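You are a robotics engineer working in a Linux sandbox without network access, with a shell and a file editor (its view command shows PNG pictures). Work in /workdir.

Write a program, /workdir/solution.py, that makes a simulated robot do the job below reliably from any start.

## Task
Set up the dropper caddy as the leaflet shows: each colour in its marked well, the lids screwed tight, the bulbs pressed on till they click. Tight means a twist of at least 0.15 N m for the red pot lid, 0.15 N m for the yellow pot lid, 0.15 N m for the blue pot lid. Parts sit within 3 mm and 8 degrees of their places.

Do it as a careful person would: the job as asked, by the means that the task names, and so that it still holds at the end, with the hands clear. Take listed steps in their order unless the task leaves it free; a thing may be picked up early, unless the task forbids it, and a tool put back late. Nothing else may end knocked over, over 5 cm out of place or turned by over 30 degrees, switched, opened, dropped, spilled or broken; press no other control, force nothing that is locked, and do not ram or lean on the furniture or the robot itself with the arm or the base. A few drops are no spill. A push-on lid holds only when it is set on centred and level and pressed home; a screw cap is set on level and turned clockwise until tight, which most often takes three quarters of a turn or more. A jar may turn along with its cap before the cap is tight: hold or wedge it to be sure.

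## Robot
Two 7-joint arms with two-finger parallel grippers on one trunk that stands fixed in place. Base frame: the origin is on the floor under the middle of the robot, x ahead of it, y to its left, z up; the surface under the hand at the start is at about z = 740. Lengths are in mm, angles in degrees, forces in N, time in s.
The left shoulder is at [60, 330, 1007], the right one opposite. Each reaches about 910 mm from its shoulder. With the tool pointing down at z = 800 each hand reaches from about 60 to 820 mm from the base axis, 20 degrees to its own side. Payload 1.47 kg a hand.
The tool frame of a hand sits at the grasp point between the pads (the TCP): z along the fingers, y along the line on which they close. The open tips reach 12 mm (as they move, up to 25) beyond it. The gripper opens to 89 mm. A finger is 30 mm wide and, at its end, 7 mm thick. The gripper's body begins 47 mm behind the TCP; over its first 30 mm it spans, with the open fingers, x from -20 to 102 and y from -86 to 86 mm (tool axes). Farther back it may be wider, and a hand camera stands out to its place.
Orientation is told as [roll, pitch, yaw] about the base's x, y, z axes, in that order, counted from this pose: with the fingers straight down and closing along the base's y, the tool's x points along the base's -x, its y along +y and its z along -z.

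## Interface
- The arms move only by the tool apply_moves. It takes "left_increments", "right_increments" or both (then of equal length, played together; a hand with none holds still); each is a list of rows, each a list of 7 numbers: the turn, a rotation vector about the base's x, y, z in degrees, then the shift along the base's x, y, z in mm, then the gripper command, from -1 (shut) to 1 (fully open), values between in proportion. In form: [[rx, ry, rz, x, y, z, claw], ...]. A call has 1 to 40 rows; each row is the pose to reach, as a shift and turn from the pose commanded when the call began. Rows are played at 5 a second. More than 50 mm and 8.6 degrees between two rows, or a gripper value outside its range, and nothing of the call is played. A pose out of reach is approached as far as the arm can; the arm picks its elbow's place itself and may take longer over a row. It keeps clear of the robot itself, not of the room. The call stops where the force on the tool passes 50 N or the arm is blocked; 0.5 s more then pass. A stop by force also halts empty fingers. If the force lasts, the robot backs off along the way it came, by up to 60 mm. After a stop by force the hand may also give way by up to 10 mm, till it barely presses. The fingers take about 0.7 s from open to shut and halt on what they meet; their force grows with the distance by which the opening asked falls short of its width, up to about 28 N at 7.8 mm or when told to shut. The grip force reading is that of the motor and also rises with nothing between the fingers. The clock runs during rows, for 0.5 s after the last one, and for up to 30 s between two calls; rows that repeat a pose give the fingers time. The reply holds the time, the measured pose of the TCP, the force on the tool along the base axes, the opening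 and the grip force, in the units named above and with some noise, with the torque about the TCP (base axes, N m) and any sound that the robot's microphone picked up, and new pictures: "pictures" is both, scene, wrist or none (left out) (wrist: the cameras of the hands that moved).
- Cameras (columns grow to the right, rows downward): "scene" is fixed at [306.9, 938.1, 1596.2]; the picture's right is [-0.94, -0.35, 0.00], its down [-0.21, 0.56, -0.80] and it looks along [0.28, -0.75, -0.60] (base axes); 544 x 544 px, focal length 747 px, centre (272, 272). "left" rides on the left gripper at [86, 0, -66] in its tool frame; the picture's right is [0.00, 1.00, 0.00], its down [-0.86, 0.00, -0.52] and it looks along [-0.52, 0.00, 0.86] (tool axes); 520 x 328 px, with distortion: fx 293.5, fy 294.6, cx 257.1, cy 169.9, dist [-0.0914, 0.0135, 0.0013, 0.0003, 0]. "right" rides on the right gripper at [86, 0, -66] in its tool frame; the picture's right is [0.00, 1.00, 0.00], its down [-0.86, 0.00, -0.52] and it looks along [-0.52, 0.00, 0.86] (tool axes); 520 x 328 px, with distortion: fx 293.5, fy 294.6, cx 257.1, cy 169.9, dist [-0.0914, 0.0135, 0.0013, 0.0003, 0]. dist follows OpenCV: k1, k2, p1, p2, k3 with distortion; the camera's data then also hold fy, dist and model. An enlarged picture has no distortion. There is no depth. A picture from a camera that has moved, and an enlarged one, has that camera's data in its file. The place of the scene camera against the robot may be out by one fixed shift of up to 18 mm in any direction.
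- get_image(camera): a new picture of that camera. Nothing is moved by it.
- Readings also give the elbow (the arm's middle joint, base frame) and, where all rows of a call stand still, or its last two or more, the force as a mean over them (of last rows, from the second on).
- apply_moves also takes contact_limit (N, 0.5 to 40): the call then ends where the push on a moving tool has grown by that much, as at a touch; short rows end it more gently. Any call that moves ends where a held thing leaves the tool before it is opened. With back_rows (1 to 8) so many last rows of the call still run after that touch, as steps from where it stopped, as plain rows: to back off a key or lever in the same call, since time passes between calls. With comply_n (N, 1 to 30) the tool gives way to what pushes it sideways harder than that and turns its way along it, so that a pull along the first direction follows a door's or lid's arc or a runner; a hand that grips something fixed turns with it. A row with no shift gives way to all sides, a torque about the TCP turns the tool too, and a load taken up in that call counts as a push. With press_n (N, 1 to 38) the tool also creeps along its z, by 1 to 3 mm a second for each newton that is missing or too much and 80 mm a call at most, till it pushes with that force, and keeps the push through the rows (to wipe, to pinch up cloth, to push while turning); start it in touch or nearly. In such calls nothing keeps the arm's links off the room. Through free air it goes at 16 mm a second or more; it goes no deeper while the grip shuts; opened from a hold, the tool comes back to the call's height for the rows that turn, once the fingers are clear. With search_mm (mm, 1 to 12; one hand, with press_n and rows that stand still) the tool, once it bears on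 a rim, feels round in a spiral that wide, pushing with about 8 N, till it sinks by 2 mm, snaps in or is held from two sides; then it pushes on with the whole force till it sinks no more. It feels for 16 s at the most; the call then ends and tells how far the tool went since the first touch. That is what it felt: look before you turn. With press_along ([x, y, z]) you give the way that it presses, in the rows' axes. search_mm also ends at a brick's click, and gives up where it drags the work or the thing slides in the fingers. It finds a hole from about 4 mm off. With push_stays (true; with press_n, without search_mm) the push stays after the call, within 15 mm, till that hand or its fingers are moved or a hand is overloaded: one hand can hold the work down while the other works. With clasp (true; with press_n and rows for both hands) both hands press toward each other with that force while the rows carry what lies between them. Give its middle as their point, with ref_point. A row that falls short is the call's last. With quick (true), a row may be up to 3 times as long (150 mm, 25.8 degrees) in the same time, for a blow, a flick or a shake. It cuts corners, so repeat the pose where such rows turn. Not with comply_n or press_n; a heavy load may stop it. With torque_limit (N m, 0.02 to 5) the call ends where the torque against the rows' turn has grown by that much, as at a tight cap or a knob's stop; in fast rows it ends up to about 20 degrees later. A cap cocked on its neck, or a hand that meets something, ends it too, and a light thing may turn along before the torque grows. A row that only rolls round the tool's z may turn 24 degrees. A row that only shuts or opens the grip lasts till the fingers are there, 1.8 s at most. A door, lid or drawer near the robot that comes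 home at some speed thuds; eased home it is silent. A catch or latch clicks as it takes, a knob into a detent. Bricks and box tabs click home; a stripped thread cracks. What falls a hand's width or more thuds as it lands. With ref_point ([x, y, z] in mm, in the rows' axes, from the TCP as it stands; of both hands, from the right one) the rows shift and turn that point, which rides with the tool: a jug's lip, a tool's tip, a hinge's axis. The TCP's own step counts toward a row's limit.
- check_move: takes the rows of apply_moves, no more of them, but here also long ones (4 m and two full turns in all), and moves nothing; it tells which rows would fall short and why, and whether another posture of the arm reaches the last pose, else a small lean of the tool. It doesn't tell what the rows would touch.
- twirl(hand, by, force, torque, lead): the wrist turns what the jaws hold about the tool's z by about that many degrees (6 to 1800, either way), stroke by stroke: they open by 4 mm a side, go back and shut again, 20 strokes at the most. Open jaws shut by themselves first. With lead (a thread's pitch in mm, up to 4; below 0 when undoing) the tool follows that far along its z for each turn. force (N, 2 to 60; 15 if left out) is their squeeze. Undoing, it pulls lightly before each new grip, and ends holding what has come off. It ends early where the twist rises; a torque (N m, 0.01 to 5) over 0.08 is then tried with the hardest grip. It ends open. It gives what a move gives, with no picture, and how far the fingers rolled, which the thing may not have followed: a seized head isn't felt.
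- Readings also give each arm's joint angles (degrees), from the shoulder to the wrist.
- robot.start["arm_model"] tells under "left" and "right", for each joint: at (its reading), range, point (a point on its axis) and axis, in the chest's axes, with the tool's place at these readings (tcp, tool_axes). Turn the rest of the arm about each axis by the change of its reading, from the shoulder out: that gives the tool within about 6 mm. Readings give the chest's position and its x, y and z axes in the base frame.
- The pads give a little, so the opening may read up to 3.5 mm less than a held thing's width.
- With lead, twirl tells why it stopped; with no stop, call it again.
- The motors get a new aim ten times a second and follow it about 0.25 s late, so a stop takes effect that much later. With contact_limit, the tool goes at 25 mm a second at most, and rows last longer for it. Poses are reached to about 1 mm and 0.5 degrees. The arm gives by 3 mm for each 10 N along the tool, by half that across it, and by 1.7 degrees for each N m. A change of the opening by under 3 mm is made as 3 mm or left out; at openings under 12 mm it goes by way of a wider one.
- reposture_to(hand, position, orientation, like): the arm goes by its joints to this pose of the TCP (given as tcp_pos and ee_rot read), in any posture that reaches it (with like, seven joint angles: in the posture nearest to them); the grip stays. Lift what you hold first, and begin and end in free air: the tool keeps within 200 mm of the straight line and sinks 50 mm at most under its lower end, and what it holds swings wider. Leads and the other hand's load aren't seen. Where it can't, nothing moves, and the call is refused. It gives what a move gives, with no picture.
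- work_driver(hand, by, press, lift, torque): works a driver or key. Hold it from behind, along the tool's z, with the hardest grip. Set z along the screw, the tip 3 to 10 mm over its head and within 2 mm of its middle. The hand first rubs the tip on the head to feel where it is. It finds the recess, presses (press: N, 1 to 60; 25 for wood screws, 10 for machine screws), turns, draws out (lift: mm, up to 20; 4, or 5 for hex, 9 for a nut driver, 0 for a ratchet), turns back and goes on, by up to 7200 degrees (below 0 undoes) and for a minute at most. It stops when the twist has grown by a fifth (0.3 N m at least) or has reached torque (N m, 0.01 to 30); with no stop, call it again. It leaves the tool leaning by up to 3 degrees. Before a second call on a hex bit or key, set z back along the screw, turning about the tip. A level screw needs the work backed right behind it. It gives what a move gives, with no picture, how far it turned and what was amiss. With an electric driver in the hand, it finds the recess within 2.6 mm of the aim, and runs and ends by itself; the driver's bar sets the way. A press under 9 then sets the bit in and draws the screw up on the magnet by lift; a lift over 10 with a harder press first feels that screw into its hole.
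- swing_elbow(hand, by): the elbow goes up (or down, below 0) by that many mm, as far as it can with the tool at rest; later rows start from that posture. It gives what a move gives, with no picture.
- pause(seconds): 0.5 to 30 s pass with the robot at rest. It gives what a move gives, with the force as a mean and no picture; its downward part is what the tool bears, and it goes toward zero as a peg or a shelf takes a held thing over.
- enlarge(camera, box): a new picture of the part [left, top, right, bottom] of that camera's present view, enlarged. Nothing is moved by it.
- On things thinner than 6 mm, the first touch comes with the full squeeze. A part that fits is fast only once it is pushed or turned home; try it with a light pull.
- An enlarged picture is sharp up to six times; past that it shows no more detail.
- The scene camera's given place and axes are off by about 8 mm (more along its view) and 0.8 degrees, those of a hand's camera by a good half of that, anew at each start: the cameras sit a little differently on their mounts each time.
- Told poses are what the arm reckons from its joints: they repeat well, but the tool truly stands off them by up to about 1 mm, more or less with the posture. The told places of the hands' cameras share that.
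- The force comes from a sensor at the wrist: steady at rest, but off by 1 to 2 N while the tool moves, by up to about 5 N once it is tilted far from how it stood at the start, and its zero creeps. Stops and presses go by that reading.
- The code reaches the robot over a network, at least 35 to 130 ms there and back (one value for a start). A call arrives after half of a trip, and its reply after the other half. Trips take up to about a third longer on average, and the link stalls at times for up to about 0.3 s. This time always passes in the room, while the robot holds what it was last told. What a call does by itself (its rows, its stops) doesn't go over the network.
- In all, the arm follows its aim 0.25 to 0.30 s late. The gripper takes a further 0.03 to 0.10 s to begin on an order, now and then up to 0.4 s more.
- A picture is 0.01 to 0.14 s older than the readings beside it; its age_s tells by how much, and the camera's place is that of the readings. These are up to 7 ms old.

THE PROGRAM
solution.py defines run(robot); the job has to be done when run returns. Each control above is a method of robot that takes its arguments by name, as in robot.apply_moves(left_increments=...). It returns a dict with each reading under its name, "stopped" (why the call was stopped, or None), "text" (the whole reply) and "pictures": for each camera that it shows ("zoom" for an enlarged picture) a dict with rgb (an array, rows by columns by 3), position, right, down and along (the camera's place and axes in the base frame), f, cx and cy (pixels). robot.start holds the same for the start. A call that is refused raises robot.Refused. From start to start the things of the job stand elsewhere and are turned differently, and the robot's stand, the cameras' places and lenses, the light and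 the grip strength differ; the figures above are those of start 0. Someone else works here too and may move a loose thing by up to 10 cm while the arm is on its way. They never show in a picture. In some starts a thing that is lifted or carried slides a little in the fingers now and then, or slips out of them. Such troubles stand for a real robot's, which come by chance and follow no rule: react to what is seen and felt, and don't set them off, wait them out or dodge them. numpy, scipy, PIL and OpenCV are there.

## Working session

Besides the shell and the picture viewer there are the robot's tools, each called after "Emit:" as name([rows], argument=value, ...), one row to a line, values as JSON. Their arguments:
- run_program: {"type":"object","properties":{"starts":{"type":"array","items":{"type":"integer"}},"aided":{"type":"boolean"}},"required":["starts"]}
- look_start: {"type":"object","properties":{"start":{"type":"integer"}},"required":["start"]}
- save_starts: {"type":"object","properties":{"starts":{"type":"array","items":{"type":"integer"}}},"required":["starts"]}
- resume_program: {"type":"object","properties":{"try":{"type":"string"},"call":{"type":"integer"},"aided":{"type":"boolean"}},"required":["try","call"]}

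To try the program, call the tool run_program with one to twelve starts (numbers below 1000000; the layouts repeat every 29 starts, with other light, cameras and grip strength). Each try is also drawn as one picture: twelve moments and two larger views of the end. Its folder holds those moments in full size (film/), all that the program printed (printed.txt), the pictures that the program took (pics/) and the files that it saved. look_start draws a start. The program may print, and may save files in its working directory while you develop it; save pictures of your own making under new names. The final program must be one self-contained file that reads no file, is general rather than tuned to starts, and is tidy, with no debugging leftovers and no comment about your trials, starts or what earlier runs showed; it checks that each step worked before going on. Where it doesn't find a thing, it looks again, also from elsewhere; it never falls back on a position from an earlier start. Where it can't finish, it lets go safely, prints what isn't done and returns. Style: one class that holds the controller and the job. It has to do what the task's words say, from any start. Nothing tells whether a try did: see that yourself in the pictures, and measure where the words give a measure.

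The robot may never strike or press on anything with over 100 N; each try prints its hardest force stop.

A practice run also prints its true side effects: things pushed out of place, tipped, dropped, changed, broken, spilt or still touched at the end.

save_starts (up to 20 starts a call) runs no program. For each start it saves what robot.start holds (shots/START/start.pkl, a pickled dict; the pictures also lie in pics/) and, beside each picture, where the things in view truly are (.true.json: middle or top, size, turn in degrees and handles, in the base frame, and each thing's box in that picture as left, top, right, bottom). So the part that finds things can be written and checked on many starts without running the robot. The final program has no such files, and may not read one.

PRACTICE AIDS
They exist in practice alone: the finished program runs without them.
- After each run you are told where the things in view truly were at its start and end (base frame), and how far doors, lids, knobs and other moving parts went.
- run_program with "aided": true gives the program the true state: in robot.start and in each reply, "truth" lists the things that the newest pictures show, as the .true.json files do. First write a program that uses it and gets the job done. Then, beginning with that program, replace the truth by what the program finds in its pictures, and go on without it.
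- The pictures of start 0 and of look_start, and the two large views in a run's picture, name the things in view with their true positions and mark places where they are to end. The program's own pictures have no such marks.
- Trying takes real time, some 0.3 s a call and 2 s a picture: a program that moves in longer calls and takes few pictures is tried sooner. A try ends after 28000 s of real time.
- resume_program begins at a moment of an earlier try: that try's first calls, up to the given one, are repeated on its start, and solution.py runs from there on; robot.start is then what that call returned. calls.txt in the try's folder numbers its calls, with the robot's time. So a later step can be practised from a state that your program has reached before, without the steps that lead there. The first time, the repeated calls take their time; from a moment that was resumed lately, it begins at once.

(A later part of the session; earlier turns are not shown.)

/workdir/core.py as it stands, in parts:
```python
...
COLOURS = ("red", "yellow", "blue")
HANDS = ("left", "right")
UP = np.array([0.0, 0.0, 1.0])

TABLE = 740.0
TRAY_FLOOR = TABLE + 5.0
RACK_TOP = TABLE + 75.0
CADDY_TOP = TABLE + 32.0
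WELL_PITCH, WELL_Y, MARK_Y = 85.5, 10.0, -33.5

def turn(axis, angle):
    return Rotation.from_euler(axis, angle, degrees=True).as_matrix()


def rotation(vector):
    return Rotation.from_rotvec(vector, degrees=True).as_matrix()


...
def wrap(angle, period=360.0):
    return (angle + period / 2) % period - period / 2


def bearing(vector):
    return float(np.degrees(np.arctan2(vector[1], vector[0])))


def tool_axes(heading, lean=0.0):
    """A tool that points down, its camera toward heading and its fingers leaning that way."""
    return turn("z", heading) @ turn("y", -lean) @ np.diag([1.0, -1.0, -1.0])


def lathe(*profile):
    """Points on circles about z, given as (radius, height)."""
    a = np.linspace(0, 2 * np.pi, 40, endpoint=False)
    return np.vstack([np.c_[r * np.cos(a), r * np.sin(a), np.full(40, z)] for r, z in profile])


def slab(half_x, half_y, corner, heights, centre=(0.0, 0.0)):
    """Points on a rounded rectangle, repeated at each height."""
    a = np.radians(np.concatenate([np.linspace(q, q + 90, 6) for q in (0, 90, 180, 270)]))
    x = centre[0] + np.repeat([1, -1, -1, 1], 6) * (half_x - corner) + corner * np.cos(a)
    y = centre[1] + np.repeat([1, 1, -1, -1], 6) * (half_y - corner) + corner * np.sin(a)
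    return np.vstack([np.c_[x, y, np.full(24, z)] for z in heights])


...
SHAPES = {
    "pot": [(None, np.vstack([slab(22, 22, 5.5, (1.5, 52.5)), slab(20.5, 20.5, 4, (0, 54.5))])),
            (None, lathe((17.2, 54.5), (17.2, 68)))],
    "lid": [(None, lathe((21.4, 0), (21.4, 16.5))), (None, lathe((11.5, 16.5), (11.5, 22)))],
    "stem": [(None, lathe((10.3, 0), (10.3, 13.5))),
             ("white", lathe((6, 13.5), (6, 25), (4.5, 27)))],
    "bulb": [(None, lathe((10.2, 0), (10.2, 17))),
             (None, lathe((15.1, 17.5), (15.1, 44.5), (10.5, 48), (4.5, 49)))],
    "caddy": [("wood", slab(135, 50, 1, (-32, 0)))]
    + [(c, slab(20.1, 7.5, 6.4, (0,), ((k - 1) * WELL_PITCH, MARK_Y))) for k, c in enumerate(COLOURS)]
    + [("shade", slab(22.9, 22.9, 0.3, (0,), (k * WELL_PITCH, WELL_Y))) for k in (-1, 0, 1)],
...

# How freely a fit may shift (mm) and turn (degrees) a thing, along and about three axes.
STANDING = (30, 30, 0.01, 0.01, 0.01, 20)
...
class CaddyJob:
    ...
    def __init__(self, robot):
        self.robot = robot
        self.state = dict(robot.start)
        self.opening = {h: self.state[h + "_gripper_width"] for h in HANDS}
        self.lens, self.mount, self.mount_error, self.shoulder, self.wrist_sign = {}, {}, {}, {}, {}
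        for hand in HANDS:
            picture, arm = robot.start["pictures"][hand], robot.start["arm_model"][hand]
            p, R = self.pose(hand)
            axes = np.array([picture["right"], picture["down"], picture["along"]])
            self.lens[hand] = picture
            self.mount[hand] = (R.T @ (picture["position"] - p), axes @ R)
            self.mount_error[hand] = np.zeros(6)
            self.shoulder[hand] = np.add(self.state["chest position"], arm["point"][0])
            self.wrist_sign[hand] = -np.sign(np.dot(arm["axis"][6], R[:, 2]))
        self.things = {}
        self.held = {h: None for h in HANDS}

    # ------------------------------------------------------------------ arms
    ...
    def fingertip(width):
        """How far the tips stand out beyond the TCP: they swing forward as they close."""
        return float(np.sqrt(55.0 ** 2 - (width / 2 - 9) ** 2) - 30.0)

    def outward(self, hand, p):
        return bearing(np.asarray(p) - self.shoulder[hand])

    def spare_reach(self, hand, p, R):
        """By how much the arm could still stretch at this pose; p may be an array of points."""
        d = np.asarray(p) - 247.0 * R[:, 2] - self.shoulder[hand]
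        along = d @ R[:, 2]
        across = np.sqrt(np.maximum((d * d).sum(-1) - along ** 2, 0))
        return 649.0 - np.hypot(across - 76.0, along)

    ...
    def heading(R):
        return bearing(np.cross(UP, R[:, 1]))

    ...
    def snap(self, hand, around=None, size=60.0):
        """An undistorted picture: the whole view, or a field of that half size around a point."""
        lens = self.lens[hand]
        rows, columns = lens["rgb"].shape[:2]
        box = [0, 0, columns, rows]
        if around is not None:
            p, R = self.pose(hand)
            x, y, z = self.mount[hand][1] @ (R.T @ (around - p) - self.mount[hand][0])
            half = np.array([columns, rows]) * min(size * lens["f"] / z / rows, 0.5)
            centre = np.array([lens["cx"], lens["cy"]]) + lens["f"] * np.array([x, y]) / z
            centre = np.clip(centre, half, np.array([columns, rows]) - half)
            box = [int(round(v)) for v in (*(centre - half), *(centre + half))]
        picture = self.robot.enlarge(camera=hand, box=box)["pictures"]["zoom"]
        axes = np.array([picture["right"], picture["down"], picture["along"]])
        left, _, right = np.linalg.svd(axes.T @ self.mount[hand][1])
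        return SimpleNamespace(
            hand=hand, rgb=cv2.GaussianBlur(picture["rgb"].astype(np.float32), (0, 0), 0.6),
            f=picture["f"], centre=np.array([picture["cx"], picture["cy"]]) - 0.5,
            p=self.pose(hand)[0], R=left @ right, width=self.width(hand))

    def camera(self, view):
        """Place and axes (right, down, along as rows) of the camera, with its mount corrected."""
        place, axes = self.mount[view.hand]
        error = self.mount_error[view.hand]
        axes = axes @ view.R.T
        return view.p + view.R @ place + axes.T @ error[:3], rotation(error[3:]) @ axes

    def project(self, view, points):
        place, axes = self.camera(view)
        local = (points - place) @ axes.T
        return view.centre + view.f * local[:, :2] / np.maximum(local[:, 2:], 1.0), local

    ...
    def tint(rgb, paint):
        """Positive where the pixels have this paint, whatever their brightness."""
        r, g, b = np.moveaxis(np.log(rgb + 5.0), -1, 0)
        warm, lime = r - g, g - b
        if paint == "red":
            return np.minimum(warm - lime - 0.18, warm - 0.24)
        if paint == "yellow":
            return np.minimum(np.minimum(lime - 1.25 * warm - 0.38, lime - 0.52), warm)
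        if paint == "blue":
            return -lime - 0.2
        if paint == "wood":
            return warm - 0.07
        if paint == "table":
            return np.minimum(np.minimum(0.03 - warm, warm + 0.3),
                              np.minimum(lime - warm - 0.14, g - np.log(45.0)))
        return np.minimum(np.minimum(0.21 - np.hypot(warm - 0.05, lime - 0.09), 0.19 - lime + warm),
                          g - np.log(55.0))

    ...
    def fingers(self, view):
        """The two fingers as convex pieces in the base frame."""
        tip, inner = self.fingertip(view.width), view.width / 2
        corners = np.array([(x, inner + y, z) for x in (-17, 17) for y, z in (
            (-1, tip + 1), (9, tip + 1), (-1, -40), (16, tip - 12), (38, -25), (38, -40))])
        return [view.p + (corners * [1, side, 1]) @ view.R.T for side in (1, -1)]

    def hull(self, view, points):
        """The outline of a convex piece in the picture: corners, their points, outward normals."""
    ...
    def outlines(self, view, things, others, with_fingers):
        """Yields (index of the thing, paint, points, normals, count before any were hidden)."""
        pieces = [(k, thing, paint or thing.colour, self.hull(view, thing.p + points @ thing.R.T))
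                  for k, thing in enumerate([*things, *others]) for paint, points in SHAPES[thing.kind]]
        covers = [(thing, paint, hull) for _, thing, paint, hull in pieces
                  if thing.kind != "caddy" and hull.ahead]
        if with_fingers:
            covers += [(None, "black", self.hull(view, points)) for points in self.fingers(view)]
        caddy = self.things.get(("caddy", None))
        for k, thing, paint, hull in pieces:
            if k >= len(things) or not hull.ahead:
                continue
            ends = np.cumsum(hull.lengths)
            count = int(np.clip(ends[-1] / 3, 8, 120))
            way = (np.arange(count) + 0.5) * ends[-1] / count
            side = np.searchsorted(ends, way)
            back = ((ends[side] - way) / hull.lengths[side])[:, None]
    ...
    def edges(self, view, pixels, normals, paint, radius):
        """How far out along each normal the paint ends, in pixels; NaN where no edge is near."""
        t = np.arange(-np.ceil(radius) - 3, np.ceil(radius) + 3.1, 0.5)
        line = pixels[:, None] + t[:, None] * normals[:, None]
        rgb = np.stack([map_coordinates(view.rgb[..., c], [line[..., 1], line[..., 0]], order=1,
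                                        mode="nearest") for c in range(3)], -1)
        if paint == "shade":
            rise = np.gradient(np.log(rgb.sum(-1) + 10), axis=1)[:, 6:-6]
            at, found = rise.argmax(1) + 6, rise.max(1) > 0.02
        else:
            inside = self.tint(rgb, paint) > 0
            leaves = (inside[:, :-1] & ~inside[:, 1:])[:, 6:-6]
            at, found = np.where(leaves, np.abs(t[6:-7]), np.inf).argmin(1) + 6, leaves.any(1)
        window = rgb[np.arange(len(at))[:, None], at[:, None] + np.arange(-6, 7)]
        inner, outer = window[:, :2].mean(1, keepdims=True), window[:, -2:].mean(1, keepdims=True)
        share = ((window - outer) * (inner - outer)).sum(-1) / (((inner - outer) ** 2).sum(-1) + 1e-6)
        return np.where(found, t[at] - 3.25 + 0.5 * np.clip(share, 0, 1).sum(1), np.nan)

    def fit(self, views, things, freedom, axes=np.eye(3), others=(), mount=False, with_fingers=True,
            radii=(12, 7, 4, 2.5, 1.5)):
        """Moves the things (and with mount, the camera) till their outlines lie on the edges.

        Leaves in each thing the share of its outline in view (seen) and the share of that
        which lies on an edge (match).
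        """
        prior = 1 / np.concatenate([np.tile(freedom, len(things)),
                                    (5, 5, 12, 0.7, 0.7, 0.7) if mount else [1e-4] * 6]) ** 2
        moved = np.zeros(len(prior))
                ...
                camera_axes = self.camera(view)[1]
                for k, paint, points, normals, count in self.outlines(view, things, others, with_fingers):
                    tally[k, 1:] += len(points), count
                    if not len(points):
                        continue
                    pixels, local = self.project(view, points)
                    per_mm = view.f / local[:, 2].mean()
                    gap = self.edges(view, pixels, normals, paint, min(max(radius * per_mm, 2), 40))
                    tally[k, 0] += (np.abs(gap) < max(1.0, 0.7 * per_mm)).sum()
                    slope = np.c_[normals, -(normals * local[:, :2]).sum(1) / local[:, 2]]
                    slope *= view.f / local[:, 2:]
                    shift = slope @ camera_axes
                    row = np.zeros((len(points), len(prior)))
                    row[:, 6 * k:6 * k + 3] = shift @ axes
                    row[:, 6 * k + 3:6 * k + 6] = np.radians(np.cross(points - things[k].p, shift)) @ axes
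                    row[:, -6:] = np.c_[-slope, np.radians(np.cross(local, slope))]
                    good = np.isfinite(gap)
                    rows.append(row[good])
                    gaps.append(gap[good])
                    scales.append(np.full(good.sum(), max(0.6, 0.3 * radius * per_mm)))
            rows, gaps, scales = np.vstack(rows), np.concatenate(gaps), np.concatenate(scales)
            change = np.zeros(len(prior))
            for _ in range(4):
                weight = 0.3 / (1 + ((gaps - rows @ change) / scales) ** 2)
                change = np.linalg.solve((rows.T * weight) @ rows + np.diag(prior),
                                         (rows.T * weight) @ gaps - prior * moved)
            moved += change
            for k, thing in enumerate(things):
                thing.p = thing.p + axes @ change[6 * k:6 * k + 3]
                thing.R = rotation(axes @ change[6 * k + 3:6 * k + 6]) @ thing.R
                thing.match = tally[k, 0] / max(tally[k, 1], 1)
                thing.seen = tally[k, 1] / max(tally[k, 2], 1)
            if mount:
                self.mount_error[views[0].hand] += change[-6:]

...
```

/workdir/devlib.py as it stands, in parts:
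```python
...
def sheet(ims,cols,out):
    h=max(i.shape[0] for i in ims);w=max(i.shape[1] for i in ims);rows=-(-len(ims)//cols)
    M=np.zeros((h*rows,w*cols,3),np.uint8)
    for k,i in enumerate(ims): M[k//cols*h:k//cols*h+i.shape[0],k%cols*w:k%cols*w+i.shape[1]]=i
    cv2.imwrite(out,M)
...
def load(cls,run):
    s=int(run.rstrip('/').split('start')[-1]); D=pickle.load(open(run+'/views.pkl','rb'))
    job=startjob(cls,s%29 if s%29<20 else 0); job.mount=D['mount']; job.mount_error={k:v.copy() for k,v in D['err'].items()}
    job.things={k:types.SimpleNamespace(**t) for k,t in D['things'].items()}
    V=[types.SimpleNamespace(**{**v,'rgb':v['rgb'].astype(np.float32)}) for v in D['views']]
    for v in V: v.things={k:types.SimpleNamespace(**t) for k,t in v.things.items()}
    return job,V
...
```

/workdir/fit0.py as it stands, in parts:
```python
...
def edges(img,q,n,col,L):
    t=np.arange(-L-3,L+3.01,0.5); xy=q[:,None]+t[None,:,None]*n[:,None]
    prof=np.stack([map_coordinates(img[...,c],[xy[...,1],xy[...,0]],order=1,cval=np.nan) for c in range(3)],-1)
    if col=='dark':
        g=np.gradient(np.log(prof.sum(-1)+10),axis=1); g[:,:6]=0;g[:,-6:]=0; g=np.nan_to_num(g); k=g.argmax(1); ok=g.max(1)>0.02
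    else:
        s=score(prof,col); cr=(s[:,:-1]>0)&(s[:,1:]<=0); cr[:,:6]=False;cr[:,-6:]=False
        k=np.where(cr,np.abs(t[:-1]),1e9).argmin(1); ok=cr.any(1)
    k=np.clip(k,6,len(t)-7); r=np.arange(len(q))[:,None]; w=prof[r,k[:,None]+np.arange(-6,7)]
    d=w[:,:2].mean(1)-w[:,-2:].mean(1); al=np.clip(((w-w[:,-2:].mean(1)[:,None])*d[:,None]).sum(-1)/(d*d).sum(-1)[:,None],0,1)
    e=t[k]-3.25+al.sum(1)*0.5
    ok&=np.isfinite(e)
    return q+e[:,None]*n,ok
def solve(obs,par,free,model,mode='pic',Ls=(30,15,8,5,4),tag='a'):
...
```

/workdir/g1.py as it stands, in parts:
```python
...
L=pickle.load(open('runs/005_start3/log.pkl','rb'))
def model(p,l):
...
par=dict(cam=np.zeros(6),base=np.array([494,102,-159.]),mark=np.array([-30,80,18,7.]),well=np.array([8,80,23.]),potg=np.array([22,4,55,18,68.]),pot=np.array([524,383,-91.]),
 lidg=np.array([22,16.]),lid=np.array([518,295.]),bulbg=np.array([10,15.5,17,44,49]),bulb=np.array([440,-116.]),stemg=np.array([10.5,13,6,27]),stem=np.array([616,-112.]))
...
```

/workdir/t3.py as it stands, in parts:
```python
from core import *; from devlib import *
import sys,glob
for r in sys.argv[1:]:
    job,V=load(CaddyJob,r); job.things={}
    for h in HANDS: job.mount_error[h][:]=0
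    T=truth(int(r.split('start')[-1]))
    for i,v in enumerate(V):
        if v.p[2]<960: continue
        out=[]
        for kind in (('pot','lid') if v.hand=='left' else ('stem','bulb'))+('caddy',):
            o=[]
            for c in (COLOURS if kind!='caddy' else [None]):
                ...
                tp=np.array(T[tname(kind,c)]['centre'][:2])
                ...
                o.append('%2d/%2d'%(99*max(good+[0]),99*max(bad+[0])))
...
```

View /workdir/v/a.png

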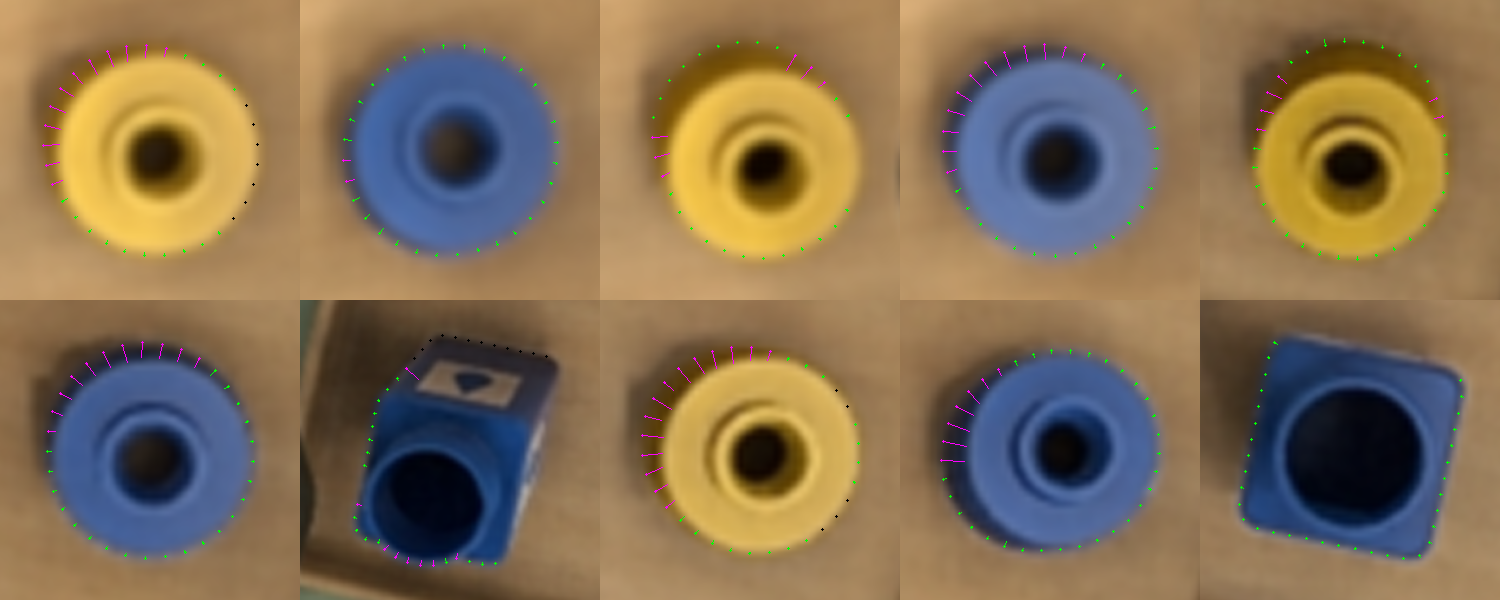

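```bash
cd /workdir; python3 - <<'EOF'
s=open('core.py').read()
s=s.replace('''        window = rgb[np.arange(len(at))[:, None], at[:, None] + np.arange(-6, 7)]
''','''            rgb = (rgb + 3) / (rgb + 3).sum(-1, keepdims=True) ** 0.85
        window = rgb[np.arange(len(at))[:, None], at[:, None] + np.arange(-6, 7)]
''')
s=s.replace('np.minimum(lime - 1.25 * warm - 0.38, lime - 0.52)','np.minimum(lime - 1.25 * warm - 0.29, lime - 0.48)')
s=s.replace('return -lime - 0.2','return -lime - 0.1')
s=s.replace('''            hand=hand, rgb=cv2.GaussianBlur(picture["rgb"].astype(np.float32), (0, 0), 0.6),''','''            hand=hand, rgb=self.balance(hand, picture["rgb"]),''')
s=s.replace('''    def camera(self, view):''','''    def balance(self, hand, rgb):
        """Takes out grain and colour cast; the green of the table serves as the reference."""
        rgb = cv2.GaussianBlur(rgb.astype(np.float32), (0, 0), 0.6)
        table = rgb[self.tint(rgb, "table") > 0]
        if len(table) > 15000:
            self.gains[hand] = (TABLE_GREEN / np.median(table / table[:, 1:2], axis=0)).astype(np.float32)
        return rgb * self.gains[hand]

    def camera(self, view):''')
s=s.replace('''        self.things = {}
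''','''        self.gains = {h: np.ones(3, np.float32) for h in HANDS}
        self.things = {}
''')
s=s.replace('''TABLE = 740.0
''','''TABLE_GREEN = np.array([0.90, 1.0, 0.82])
TABLE = 740.0
''')
s=s.replace('max(1.0, 0.7 * per_mm)','max(1.3, 0.8 * per_mm)')
open('core.py','w').write(s)
s=open('t3.py').read()
s=s.replace("        if v.p[2]<960","        v.rgb=job.balance(v.hand,v.rgb)\n        if v.p[2]<960")
open('t3.py','w').write(s)
EOF
python3 t3.py runs/007* | cut -c1-100
cat > t4.py <<'EOF'
# refit geometry with chroma edges on the close-ups
import fit0, re
from fit0 import *
import core
src=open('fit0.py').read().replace("    k=np.clip(k,6,len(t)-7);","    if col!='dark': prof=(prof+3)/(prof+3).sum(-1,keepdims=True)**.85\n    k=np.clip(k,6,len(t)-7);")
exec(src,fit0.__dict__)
import g1
from g1 import *
p=fit0.solve(L[:10],par,['cam','base','mark','well','potg','pot','lidg','lid'],model,'tcp',tag='a')
par['bulbg']=np.array([10.2,15.2,17,44.5,49]);par['stemg']=np.array([10.3,13.5,6,27])
def m2(p,l):
    q=dict(p); q['bulbg']=np.r_[p['bulbg'][:4],49]; q['stemg']=np.r_[p['stemg'][:3],27]; return model(q,l)
p=fit0.solve(L[11:],par,['cam','bulbg','bulb','stemg','stem'],m2,'tcp',tag='b')
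EOF
python3 t4.py
```

```text
rt0 0 pot 77/ 0 99/ 0 99/ 0 | lid 82/30 99/ 0 99/36 | caddy 97/20
rt0 1 pot 69/ 0 99/ 0 77/ 0 | lid 62/23 99/31 66/12 | caddy 99/13
rt0 2 pot 99/ 0  0/ 0 89/ 0 | lid  0/ 0 99/56 64/37 | caddy  0/12
rt0 3 pot 99/32 99/ 0 72/ 0 | lid 99/30 99/ 0 99/ 0 | caddy 98/16
rt0 4 pot 99/ 3  0/ 0 91/ 0 | lid 65/36 99/66 71/26 | caddy 99/15
rt0 8 stem 85/24 84/11 79/43 | bulb 99/33 99/34 99/49 | caddy 98/11
rt0 9 stem  0/15  0/11  0/ 0 | bulb 99/39 96/34 94/44 | caddy 98/15
rt0 10 stem  0/22  0/ 0  0/ 0 | bulb 99/ 0 99/21 99/47 | caddy  0/10
rt0 11 stem 69/23 81/ 8 70/24 | bulb 99/34 99/79 99/36 | caddy 93/10
t11 0 pot 77/ 0 99/ 0 99/ 0 | lid 79/32  0/ 0 67/40 | caddy 98/12
t11 1 pot 99/ 0 99/ 0  0/ 0 | lid 99/26 99/31 99/ 0 | caddy 99/11
t11 2 pot 78/ 0 69/ 0 81/ 0 | lid 79/ 0 99/ 0 65/ 0 | caddy  0/26
t11 3 pot 77/ 0 50/ 0 79/13 | lid 90/ 0  0/43  0/45 | caddy 96/10
t11 4 pot 84/ 0 99/ 0 71/ 0 | lid 71/30 99/52 79/31 | caddy 98/14
t11 8 stem 84/14 71/14 78/ 0 | bulb 99/28 91/39 99/35 | caddy 98/12
t13 0 pot 71/ 0 99/38 82/ 0 | lid 74/ 0 99/ 0 99/ 0 | caddy 98/14
t13 1 pot  0/ 0  0/ 0  0/ 0 | lid 99/99 99/99 85/48 | caddy 99/11
t13 2 pot 99/ 0  0/47 99/ 0 | lid  0/ 0 99/ 0 68/25 | caddy 98/17
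t13 3 pot 87/ 0 99/ 0  0/ 0 | lid 99/ 0 99/ 0 90/44 | caddy 95/13
rt2 0 pot 99/32 99/ 0 88/ 0 | lid 99/ 0 99/ 0 99/ 0 | caddy 99/16
rt2 1 pot 99/ 0 99/ 0 99/27 | lid 99/60 99/38 99/49 | caddy 99/16
rt2 2 pot 96/ 0 86/ 0 99/ 0 | lid 99/ 0 99/ 0 99/26 | caddy 98/20
rt2 3 pot 99/ 0 99/ 0 99/ 0 | lid 99/31 99/37 99/12 | caddy 99/15
rt2 7 stem 69/30 86/15 78/24 | bulb 99/51 99/38 99/49 | caddy 90/12
rt2 8 stem 84/11 74/26 82/25 | bulb 99/48 99/62 99/39 | caddy 98/16
rt2 9 stem 99/22 95/ 0 78/23 | bulb 99/48 99/ 0 99/46 | caddy  0/11
rt2 10 stem 76/ 0 75/39 72/24 | bulb 99/29 82/61 99/42 | caddy  0/ 8
tcp rms 0.617 {'cam': [-2.01, -2.19, -4.68, -0.14, 0.69, -0.69], 'base': [493.37, 102.27, -159.91], 'mark': [-33.36, 85.53, 19.94, 7.21], 'well': [10.15, 85.15, 22.77], 'potg': [21.99, 5.69, 54.07, 17.0, 67.45], 'pot': [523.81, 383.15, -91.49], 'lidg': [21.33, 16.36], 'lid': [517.95, 295.41]}
tcp rms 0.785 {'cam': [-1.33, -1.66, -3.42, 0.28, -0.19, 0.16], 'bulbg': [10.33, 15.28, 18.02, 45.79, 49.0], 'bulb': [440.22, -116.0], 'stemg': [10.54, 14.45, 6.08, 27.0], 'stem': [616.23, -112.46]}
```

```bash
cd /workdir; python3 - <<'EOF'
s=open('core.py').read()
s=s.replace('WELL_PITCH, WELL_Y, MARK_Y = 85.5, 10.0, -33.5','WELL_PITCH, WELL_Y, MARK_Y = 85.2, 10.0, -33.4')
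s=s.replace('slab(20.1, 7.5, 6.4,','slab(20, 7.3, 6.2,')
s=s.replace('lathe((15.1, 17.5), (15.1, 44.5), (10.5, 48), (4.5, 49))','lathe((15.2, 17.8), (15.2, 45.3), (10.5, 48), (4.5, 49))')
s=s.replace('lathe((10.3, 0), (10.3, 13.5))','lathe((10.4, 0), (10.4, 14))').replace('lathe((6, 13.5), (6, 25)','lathe((6, 14), (6, 25)')
s=s.replace('''            radii=(12, 7, 4, 2.5, 1.5)):''','''            rigid=False, radii=(12, 7, 4, 2.5, 1.5)):''')
s=s.replace('''                    row[:, 6 * k:6 * k + 3] = shift @ axes
                    row[:, 6 * k + 3:6 * k + 6] = np.radians(np.cross(points - things[k].p, shift)) @ axes
''','''                    b = 0 if rigid else k
                    row[:, 6 * b:6 * b + 3] = shift @ axes
                    row[:, 6 * b + 3:6 * b + 6] = np.radians(np.cross(points - things[b].p, shift)) @ axes
''')
s=s.replace('''            for k, thing in enumerate(things):
                thing.p = thing.p + axes @ change[6 * k:6 * k + 3]
                thing.R = rotation(axes @ change[6 * k + 3:6 * k + 6]) @ thing.R
''','''            pivots = [thing.p for thing in things]
            for k, thing in enumerate(things):
                b = 0 if rigid else k
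                spin = rotation(axes @ change[6 * b + 3:6 * b + 6])
                thing.p = pivots[b] + spin @ (thing.p - pivots[b]) + axes @ change[6 * b:6 * b + 3]
                thing.R = spin @ thing.R
''')
s=s.replace('''# How freely a fit''','''# hand: which hand takes the part; width and tips: its width where it is gripped, and the height
# of the fingertips on it; seat: the height of its origin over that of the part below it;
# foot and top: its ends along its axis; radius: the room that it takes.
PARTS = {
    "pot": SimpleNamespace(hand="left", width=44, tips=29, seat=-20.0, foot=0, top=68, radius=29),
    "lid": SimpleNamespace(hand="left", width=43, tips=3, seat=55.0, foot=0, top=22, radius=22),
    "stem": SimpleNamespace(hand="right", width=21, tips=2.5, seat=22.0, foot=-66, top=27, radius=11),
    "bulb": SimpleNamespace(hand="right", width=30, tips=19, seat=14.0, foot=0, top=49, radius=16),
}
CADDY = ("caddy", None)

# How freely a fit''')
s=s.replace('self.things.get(("caddy", None))','self.things.get(CADDY)')
s=s.replace('''        self.held = {h: None for h in HANDS}
''','''        self.placed = []
        self.rack = []
        self.back = 0.0
        self.maps = []
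''')
open('core.py','w').write(s)
EOF
cat > job2.py <<'EOF'

    def stack(self, colour):
        return [self.things[key] for key in self.placed if key[1] == colour]

    def seat(self, kind, colour):
        """Where the origin of this part belongs."""
        below = list(PARTS).index(kind) - 1
        if below >= 0:
            return self.things[list(PARTS)[below], colour].p + UP * PARTS[kind].seat
        caddy = self.things[CADDY]
        return caddy.p + caddy.R @ [(COLOURS.index(colour) - 1) * WELL_PITCH, WELL_Y, PARTS[kind].seat]

    def update_caddy(self, found):
        """Takes the caddy's new pose, and with it the parts that sit in it."""
        old = self.things.get(CADDY, found)
        spin = found.R @ old.R.T
        found.p[2] = CADDY_TOP
        for key in self.placed:
            part = self.things[key]
            part.p, part.R = found.p + spin @ (part.p - old.p), spin @ part.R
        self.things[CADDY] = found

    def besides(self, *things):
        return [t for t in self.things.values() if all(t is not u for u in things)]

    def spot(self, view, key, freedom=STANDING):
        """Whether the view shows the thing about where it was; if so, its pose is brought up to date."""
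        old = self.things[key]
        new = self.thing(*key, old.p, old.R)
        self.fit([view], [new], freedom, others=self.besides(old))
        if new.match < 0.55 or new.seen < 0.1:
            return False
        if key == CADDY:
            self.update_caddy(new)
        else:
            old.p, old.R = new.p, new.R
        return True

    # ------------------------------------------------------------------ room for the hand

    def balls(self, ignore=()):
        """The loose things and the stem rack as rows of (x, y, z, radius)."""
        rows = [(*p, 20.0) for p in self.rack]
        for thing in self.besides(*ignore):
            if thing.kind != "caddy":
                size = PARTS[thing.kind]
                for z in np.linspace(size.foot + 8, size.top - min(0.6 * size.radius, 14), 4):
                    rows.append((*(thing.p + thing.R[:, 2] * z), size.radius))
        return np.array(rows)

    def room(self, p, R, opening, ignore=()):
        """The least distance of the open hand at this pose from what stands on the table."""
        tip, inner = self.fingertip(opening), opening / 2
        points = np.array([(x, side * y, z) for side in (1, -1) for x, y, z in (
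            *[(x, inner + y, z) for x in (-15, 0, 15)
              for y, z in ((0, tip), (7, tip), (12, tip - 15), (20, -10), (34, -28))],
            *[(x, y, -47) for x in (-20, 20) for y in (0, 30, 60, 86)],
            *[(x, y, z) for x, z in ((50, -47), (75, -47), (102, -47), (112, -75)) for y in (0, 24)])])
        points = p + points @ R.T
        balls = self.balls(ignore)
        gaps = [(np.linalg.norm(points[:, None] - balls[:, :3], axis=2) - balls[:, 3]).min(),
                (self.back + 0.5 * (points[:, 2] - TABLE) - points[:, 0]).min()]
        caddy = self.things[CADDY]
        if all(caddy is not t for t in ignore):
            outside = np.abs((points - caddy.p) @ caddy.R + [0, 0, 16]) - [135, 50, 16]
            gaps.append(np.linalg.norm(np.maximum(outside, 0), axis=1).min() + min(outside.max(1).min(), 0))
        return min(gaps)

    def merit(self, hand, p, R, opening, ignore, rise=70.0):
        """How well a pose suits the arm and the room round it; 0 is the best."""
        spare = min(self.spare_reach(hand, p, R), self.spare_reach(hand, p + UP * rise, R))
        twist = abs(wrap(self.heading(R) - self.outward(hand, p)))
        return -(2 * max(0, 25 - spare) + 50 * max(0, 6 - spare) + 0.04 * twist + 5 * max(0, twist - 125)
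                 + 3 * max(0, 12 - self.room(p, R, opening, ignore)))

    def height_over(self, a, b, radius, ignore=()):
        """The height of the tallest thing that lies near the straight way from a to b."""
        balls = self.balls(ignore)
        way = np.linspace(a[:2], b[:2], 30)
        near = np.linalg.norm(balls[:, None, :2] - way, axis=2).min(1) < balls[:, 3] + radius
        return max([CADDY_TOP, *(balls[near, 2] + 0.8 * balls[near, 3])])

    # ------------------------------------------------------------------ bringing the caddy within reach

    def free_table(self, views, cell=5.0):
        """A function that gives, for points on the table, the distance to anything but the caddy."""
        x, y = np.mgrid[150:950:cell, -450:550:cell]
        points = np.c_[x.ravel(), y.ravel(), np.full(x.size, TABLE)]
        caddy = self.things[CADDY]
        free, taken = np.zeros(x.size, bool), np.zeros(x.size, bool)
        for view in views:
            green = (self.tint(view.rgb, "table") > 0).astype(np.uint8)
            state = 2 - cv2.morphologyEx(green, cv2.MORPH_CLOSE, np.ones((3, 3)))
            for piece in (*self.fingers(view), caddy.p + SHAPES["caddy"][0][1] @ caddy.R.T):
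                outline = np.round(self.hull(view, piece).pixels).astype(np.int32)
                cover = cv2.dilate(cv2.fillConvexPoly(np.zeros_like(state), outline, 1), np.ones((7, 7)))
                state[(cover > 0) & (state == 2)] = 0
            pixels = self.project(view, points)[0]
            seen = map_coordinates(state, pixels.T[::-1], order=0, cval=0)
            free |= seen == 1
            taken |= seen == 2
        beside = np.abs((points - caddy.p) @ caddy.R)[:, :2] - [135, 50]
        free |= (beside < 3).all(1) | ((beside < 22).all(1) & ~taken)
        distance = cell * distance_transform_edt(np.pad(free.reshape(x.shape), 1))
        return lambda q: map_coordinates(
            distance, [(q[..., 0] - x[0, 0]) / cell + 1, (q[..., 1] - y[0, 0]) / cell + 1], order=1)

    def overreach(self, wells):
        """By how much wells at these places lie beyond what each arm can serve in comfort."""
        worst = []
        for hand, height, lean in (("left", 915.0, 0), ("right", 945.0, 60.0)):
            points = np.concatenate([wells[..., :2], np.full((*wells.shape[:-1], 1), height)], -1)
            worst.append(np.maximum(20 - self.spare_reach(hand, points, tool_axes(0)).min(-1), 0))
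        return worst[0], worst[1]

    def plan_slide(self, views):
        """The shift and turn over the free table that bring the wells within reach of both arms."""
        caddy, distance = self.things[CADDY], self.free_table(views)
        moves = np.mgrid[-240:61:10, -200:161:10, -40:41:8].reshape(3, -1).T.astype(float)

        def carried(local, share):
            a = np.radians(bearing(caddy.R[:, 0]) + share * moves[:, 2:])
            spun = np.stack([np.cos(a) * local[:, 0] - np.sin(a) * local[:, 1],
                             np.sin(a) * local[:, 0] + np.cos(a) * local[:, 1]], -1)
            return spun + caddy.p[:2] + share * moves[:, None, :2]

        rim = np.array([(x, y) for x in np.linspace(-135, 135, 19) for y in (-50, 50)]
                       + [(x, y) for x in (-135, 135) for y in np.linspace(-35, 35, 5)])
        gaps = np.array([distance(carried(rim, share)).min(1) for share in np.linspace(0, 1, 11)])
        left, right = self.overreach(carried(np.array([(-WELL_PITCH, WELL_Y), (WELL_PITCH, WELL_Y)]), 1))
        cost = (0.3 * np.linalg.norm(moves[:, :2], axis=1) + 0.5 * np.abs(moves[:, 2]) + 6 * left
                + right + 5 * np.maximum(right - 50, 0) + 2 * np.maximum(30 - gaps[-1], 0)
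                + 40 * np.maximum(min(gaps[0, 0] - 3, 14) - gaps.min(0), 0))
        return moves[cost.argmin()]
EOF
cat > t5.py <<'EOF'
exec(open('core.py').read()+open('job1.py').read()+open('job2.py').read())
from devlib import *
import time
ims=[]
for r in ('runs/007_start0','runs/007_start2','runs/007_start11'):
    job,V=load(CaddyJob,r)
    for v in V: v.rgb=job.balance(v.hand,v.rgb)
    t=time.time(); m=job.plan_slide(V); print(m,time.time()-t)
    d=job.free_table(V); x,y=np.mgrid[950:150:-2,550:-450:-2]; D=d(np.stack([x,y],-1).astype(float))
    im=cv2.cvtColor(np.clip(D*4+(D>2)*60,0,255).astype(np.uint8),cv2.COLOR_GRAY2BGR); c=job.things[CADDY]
    for sh,col in((0,(0,0,255)),(1,(0,160,0))):
        P=np.array([(135,50,0),(-135,50,0),(-135,-50,0),(135,-50,0)])@(turn('z',sh*m[2])@c.R).T+c.p+sh*np.r_[m[:2],0]
        cv2.polylines(im,[np.c_[(550-P[:,1])/2,(950-P[:,0])/2].astype(np.int32)],True,col)
    ims.append(im)
sheet(ims,3,'v/a.png')
EOF
python3 t5.py
```

```text
[-150.    0.    0.] 0.4929332733154297
[-60. -40.   0.] 0.40793848037719727
[-60.   0.   0.] 0.43228721618652344
```

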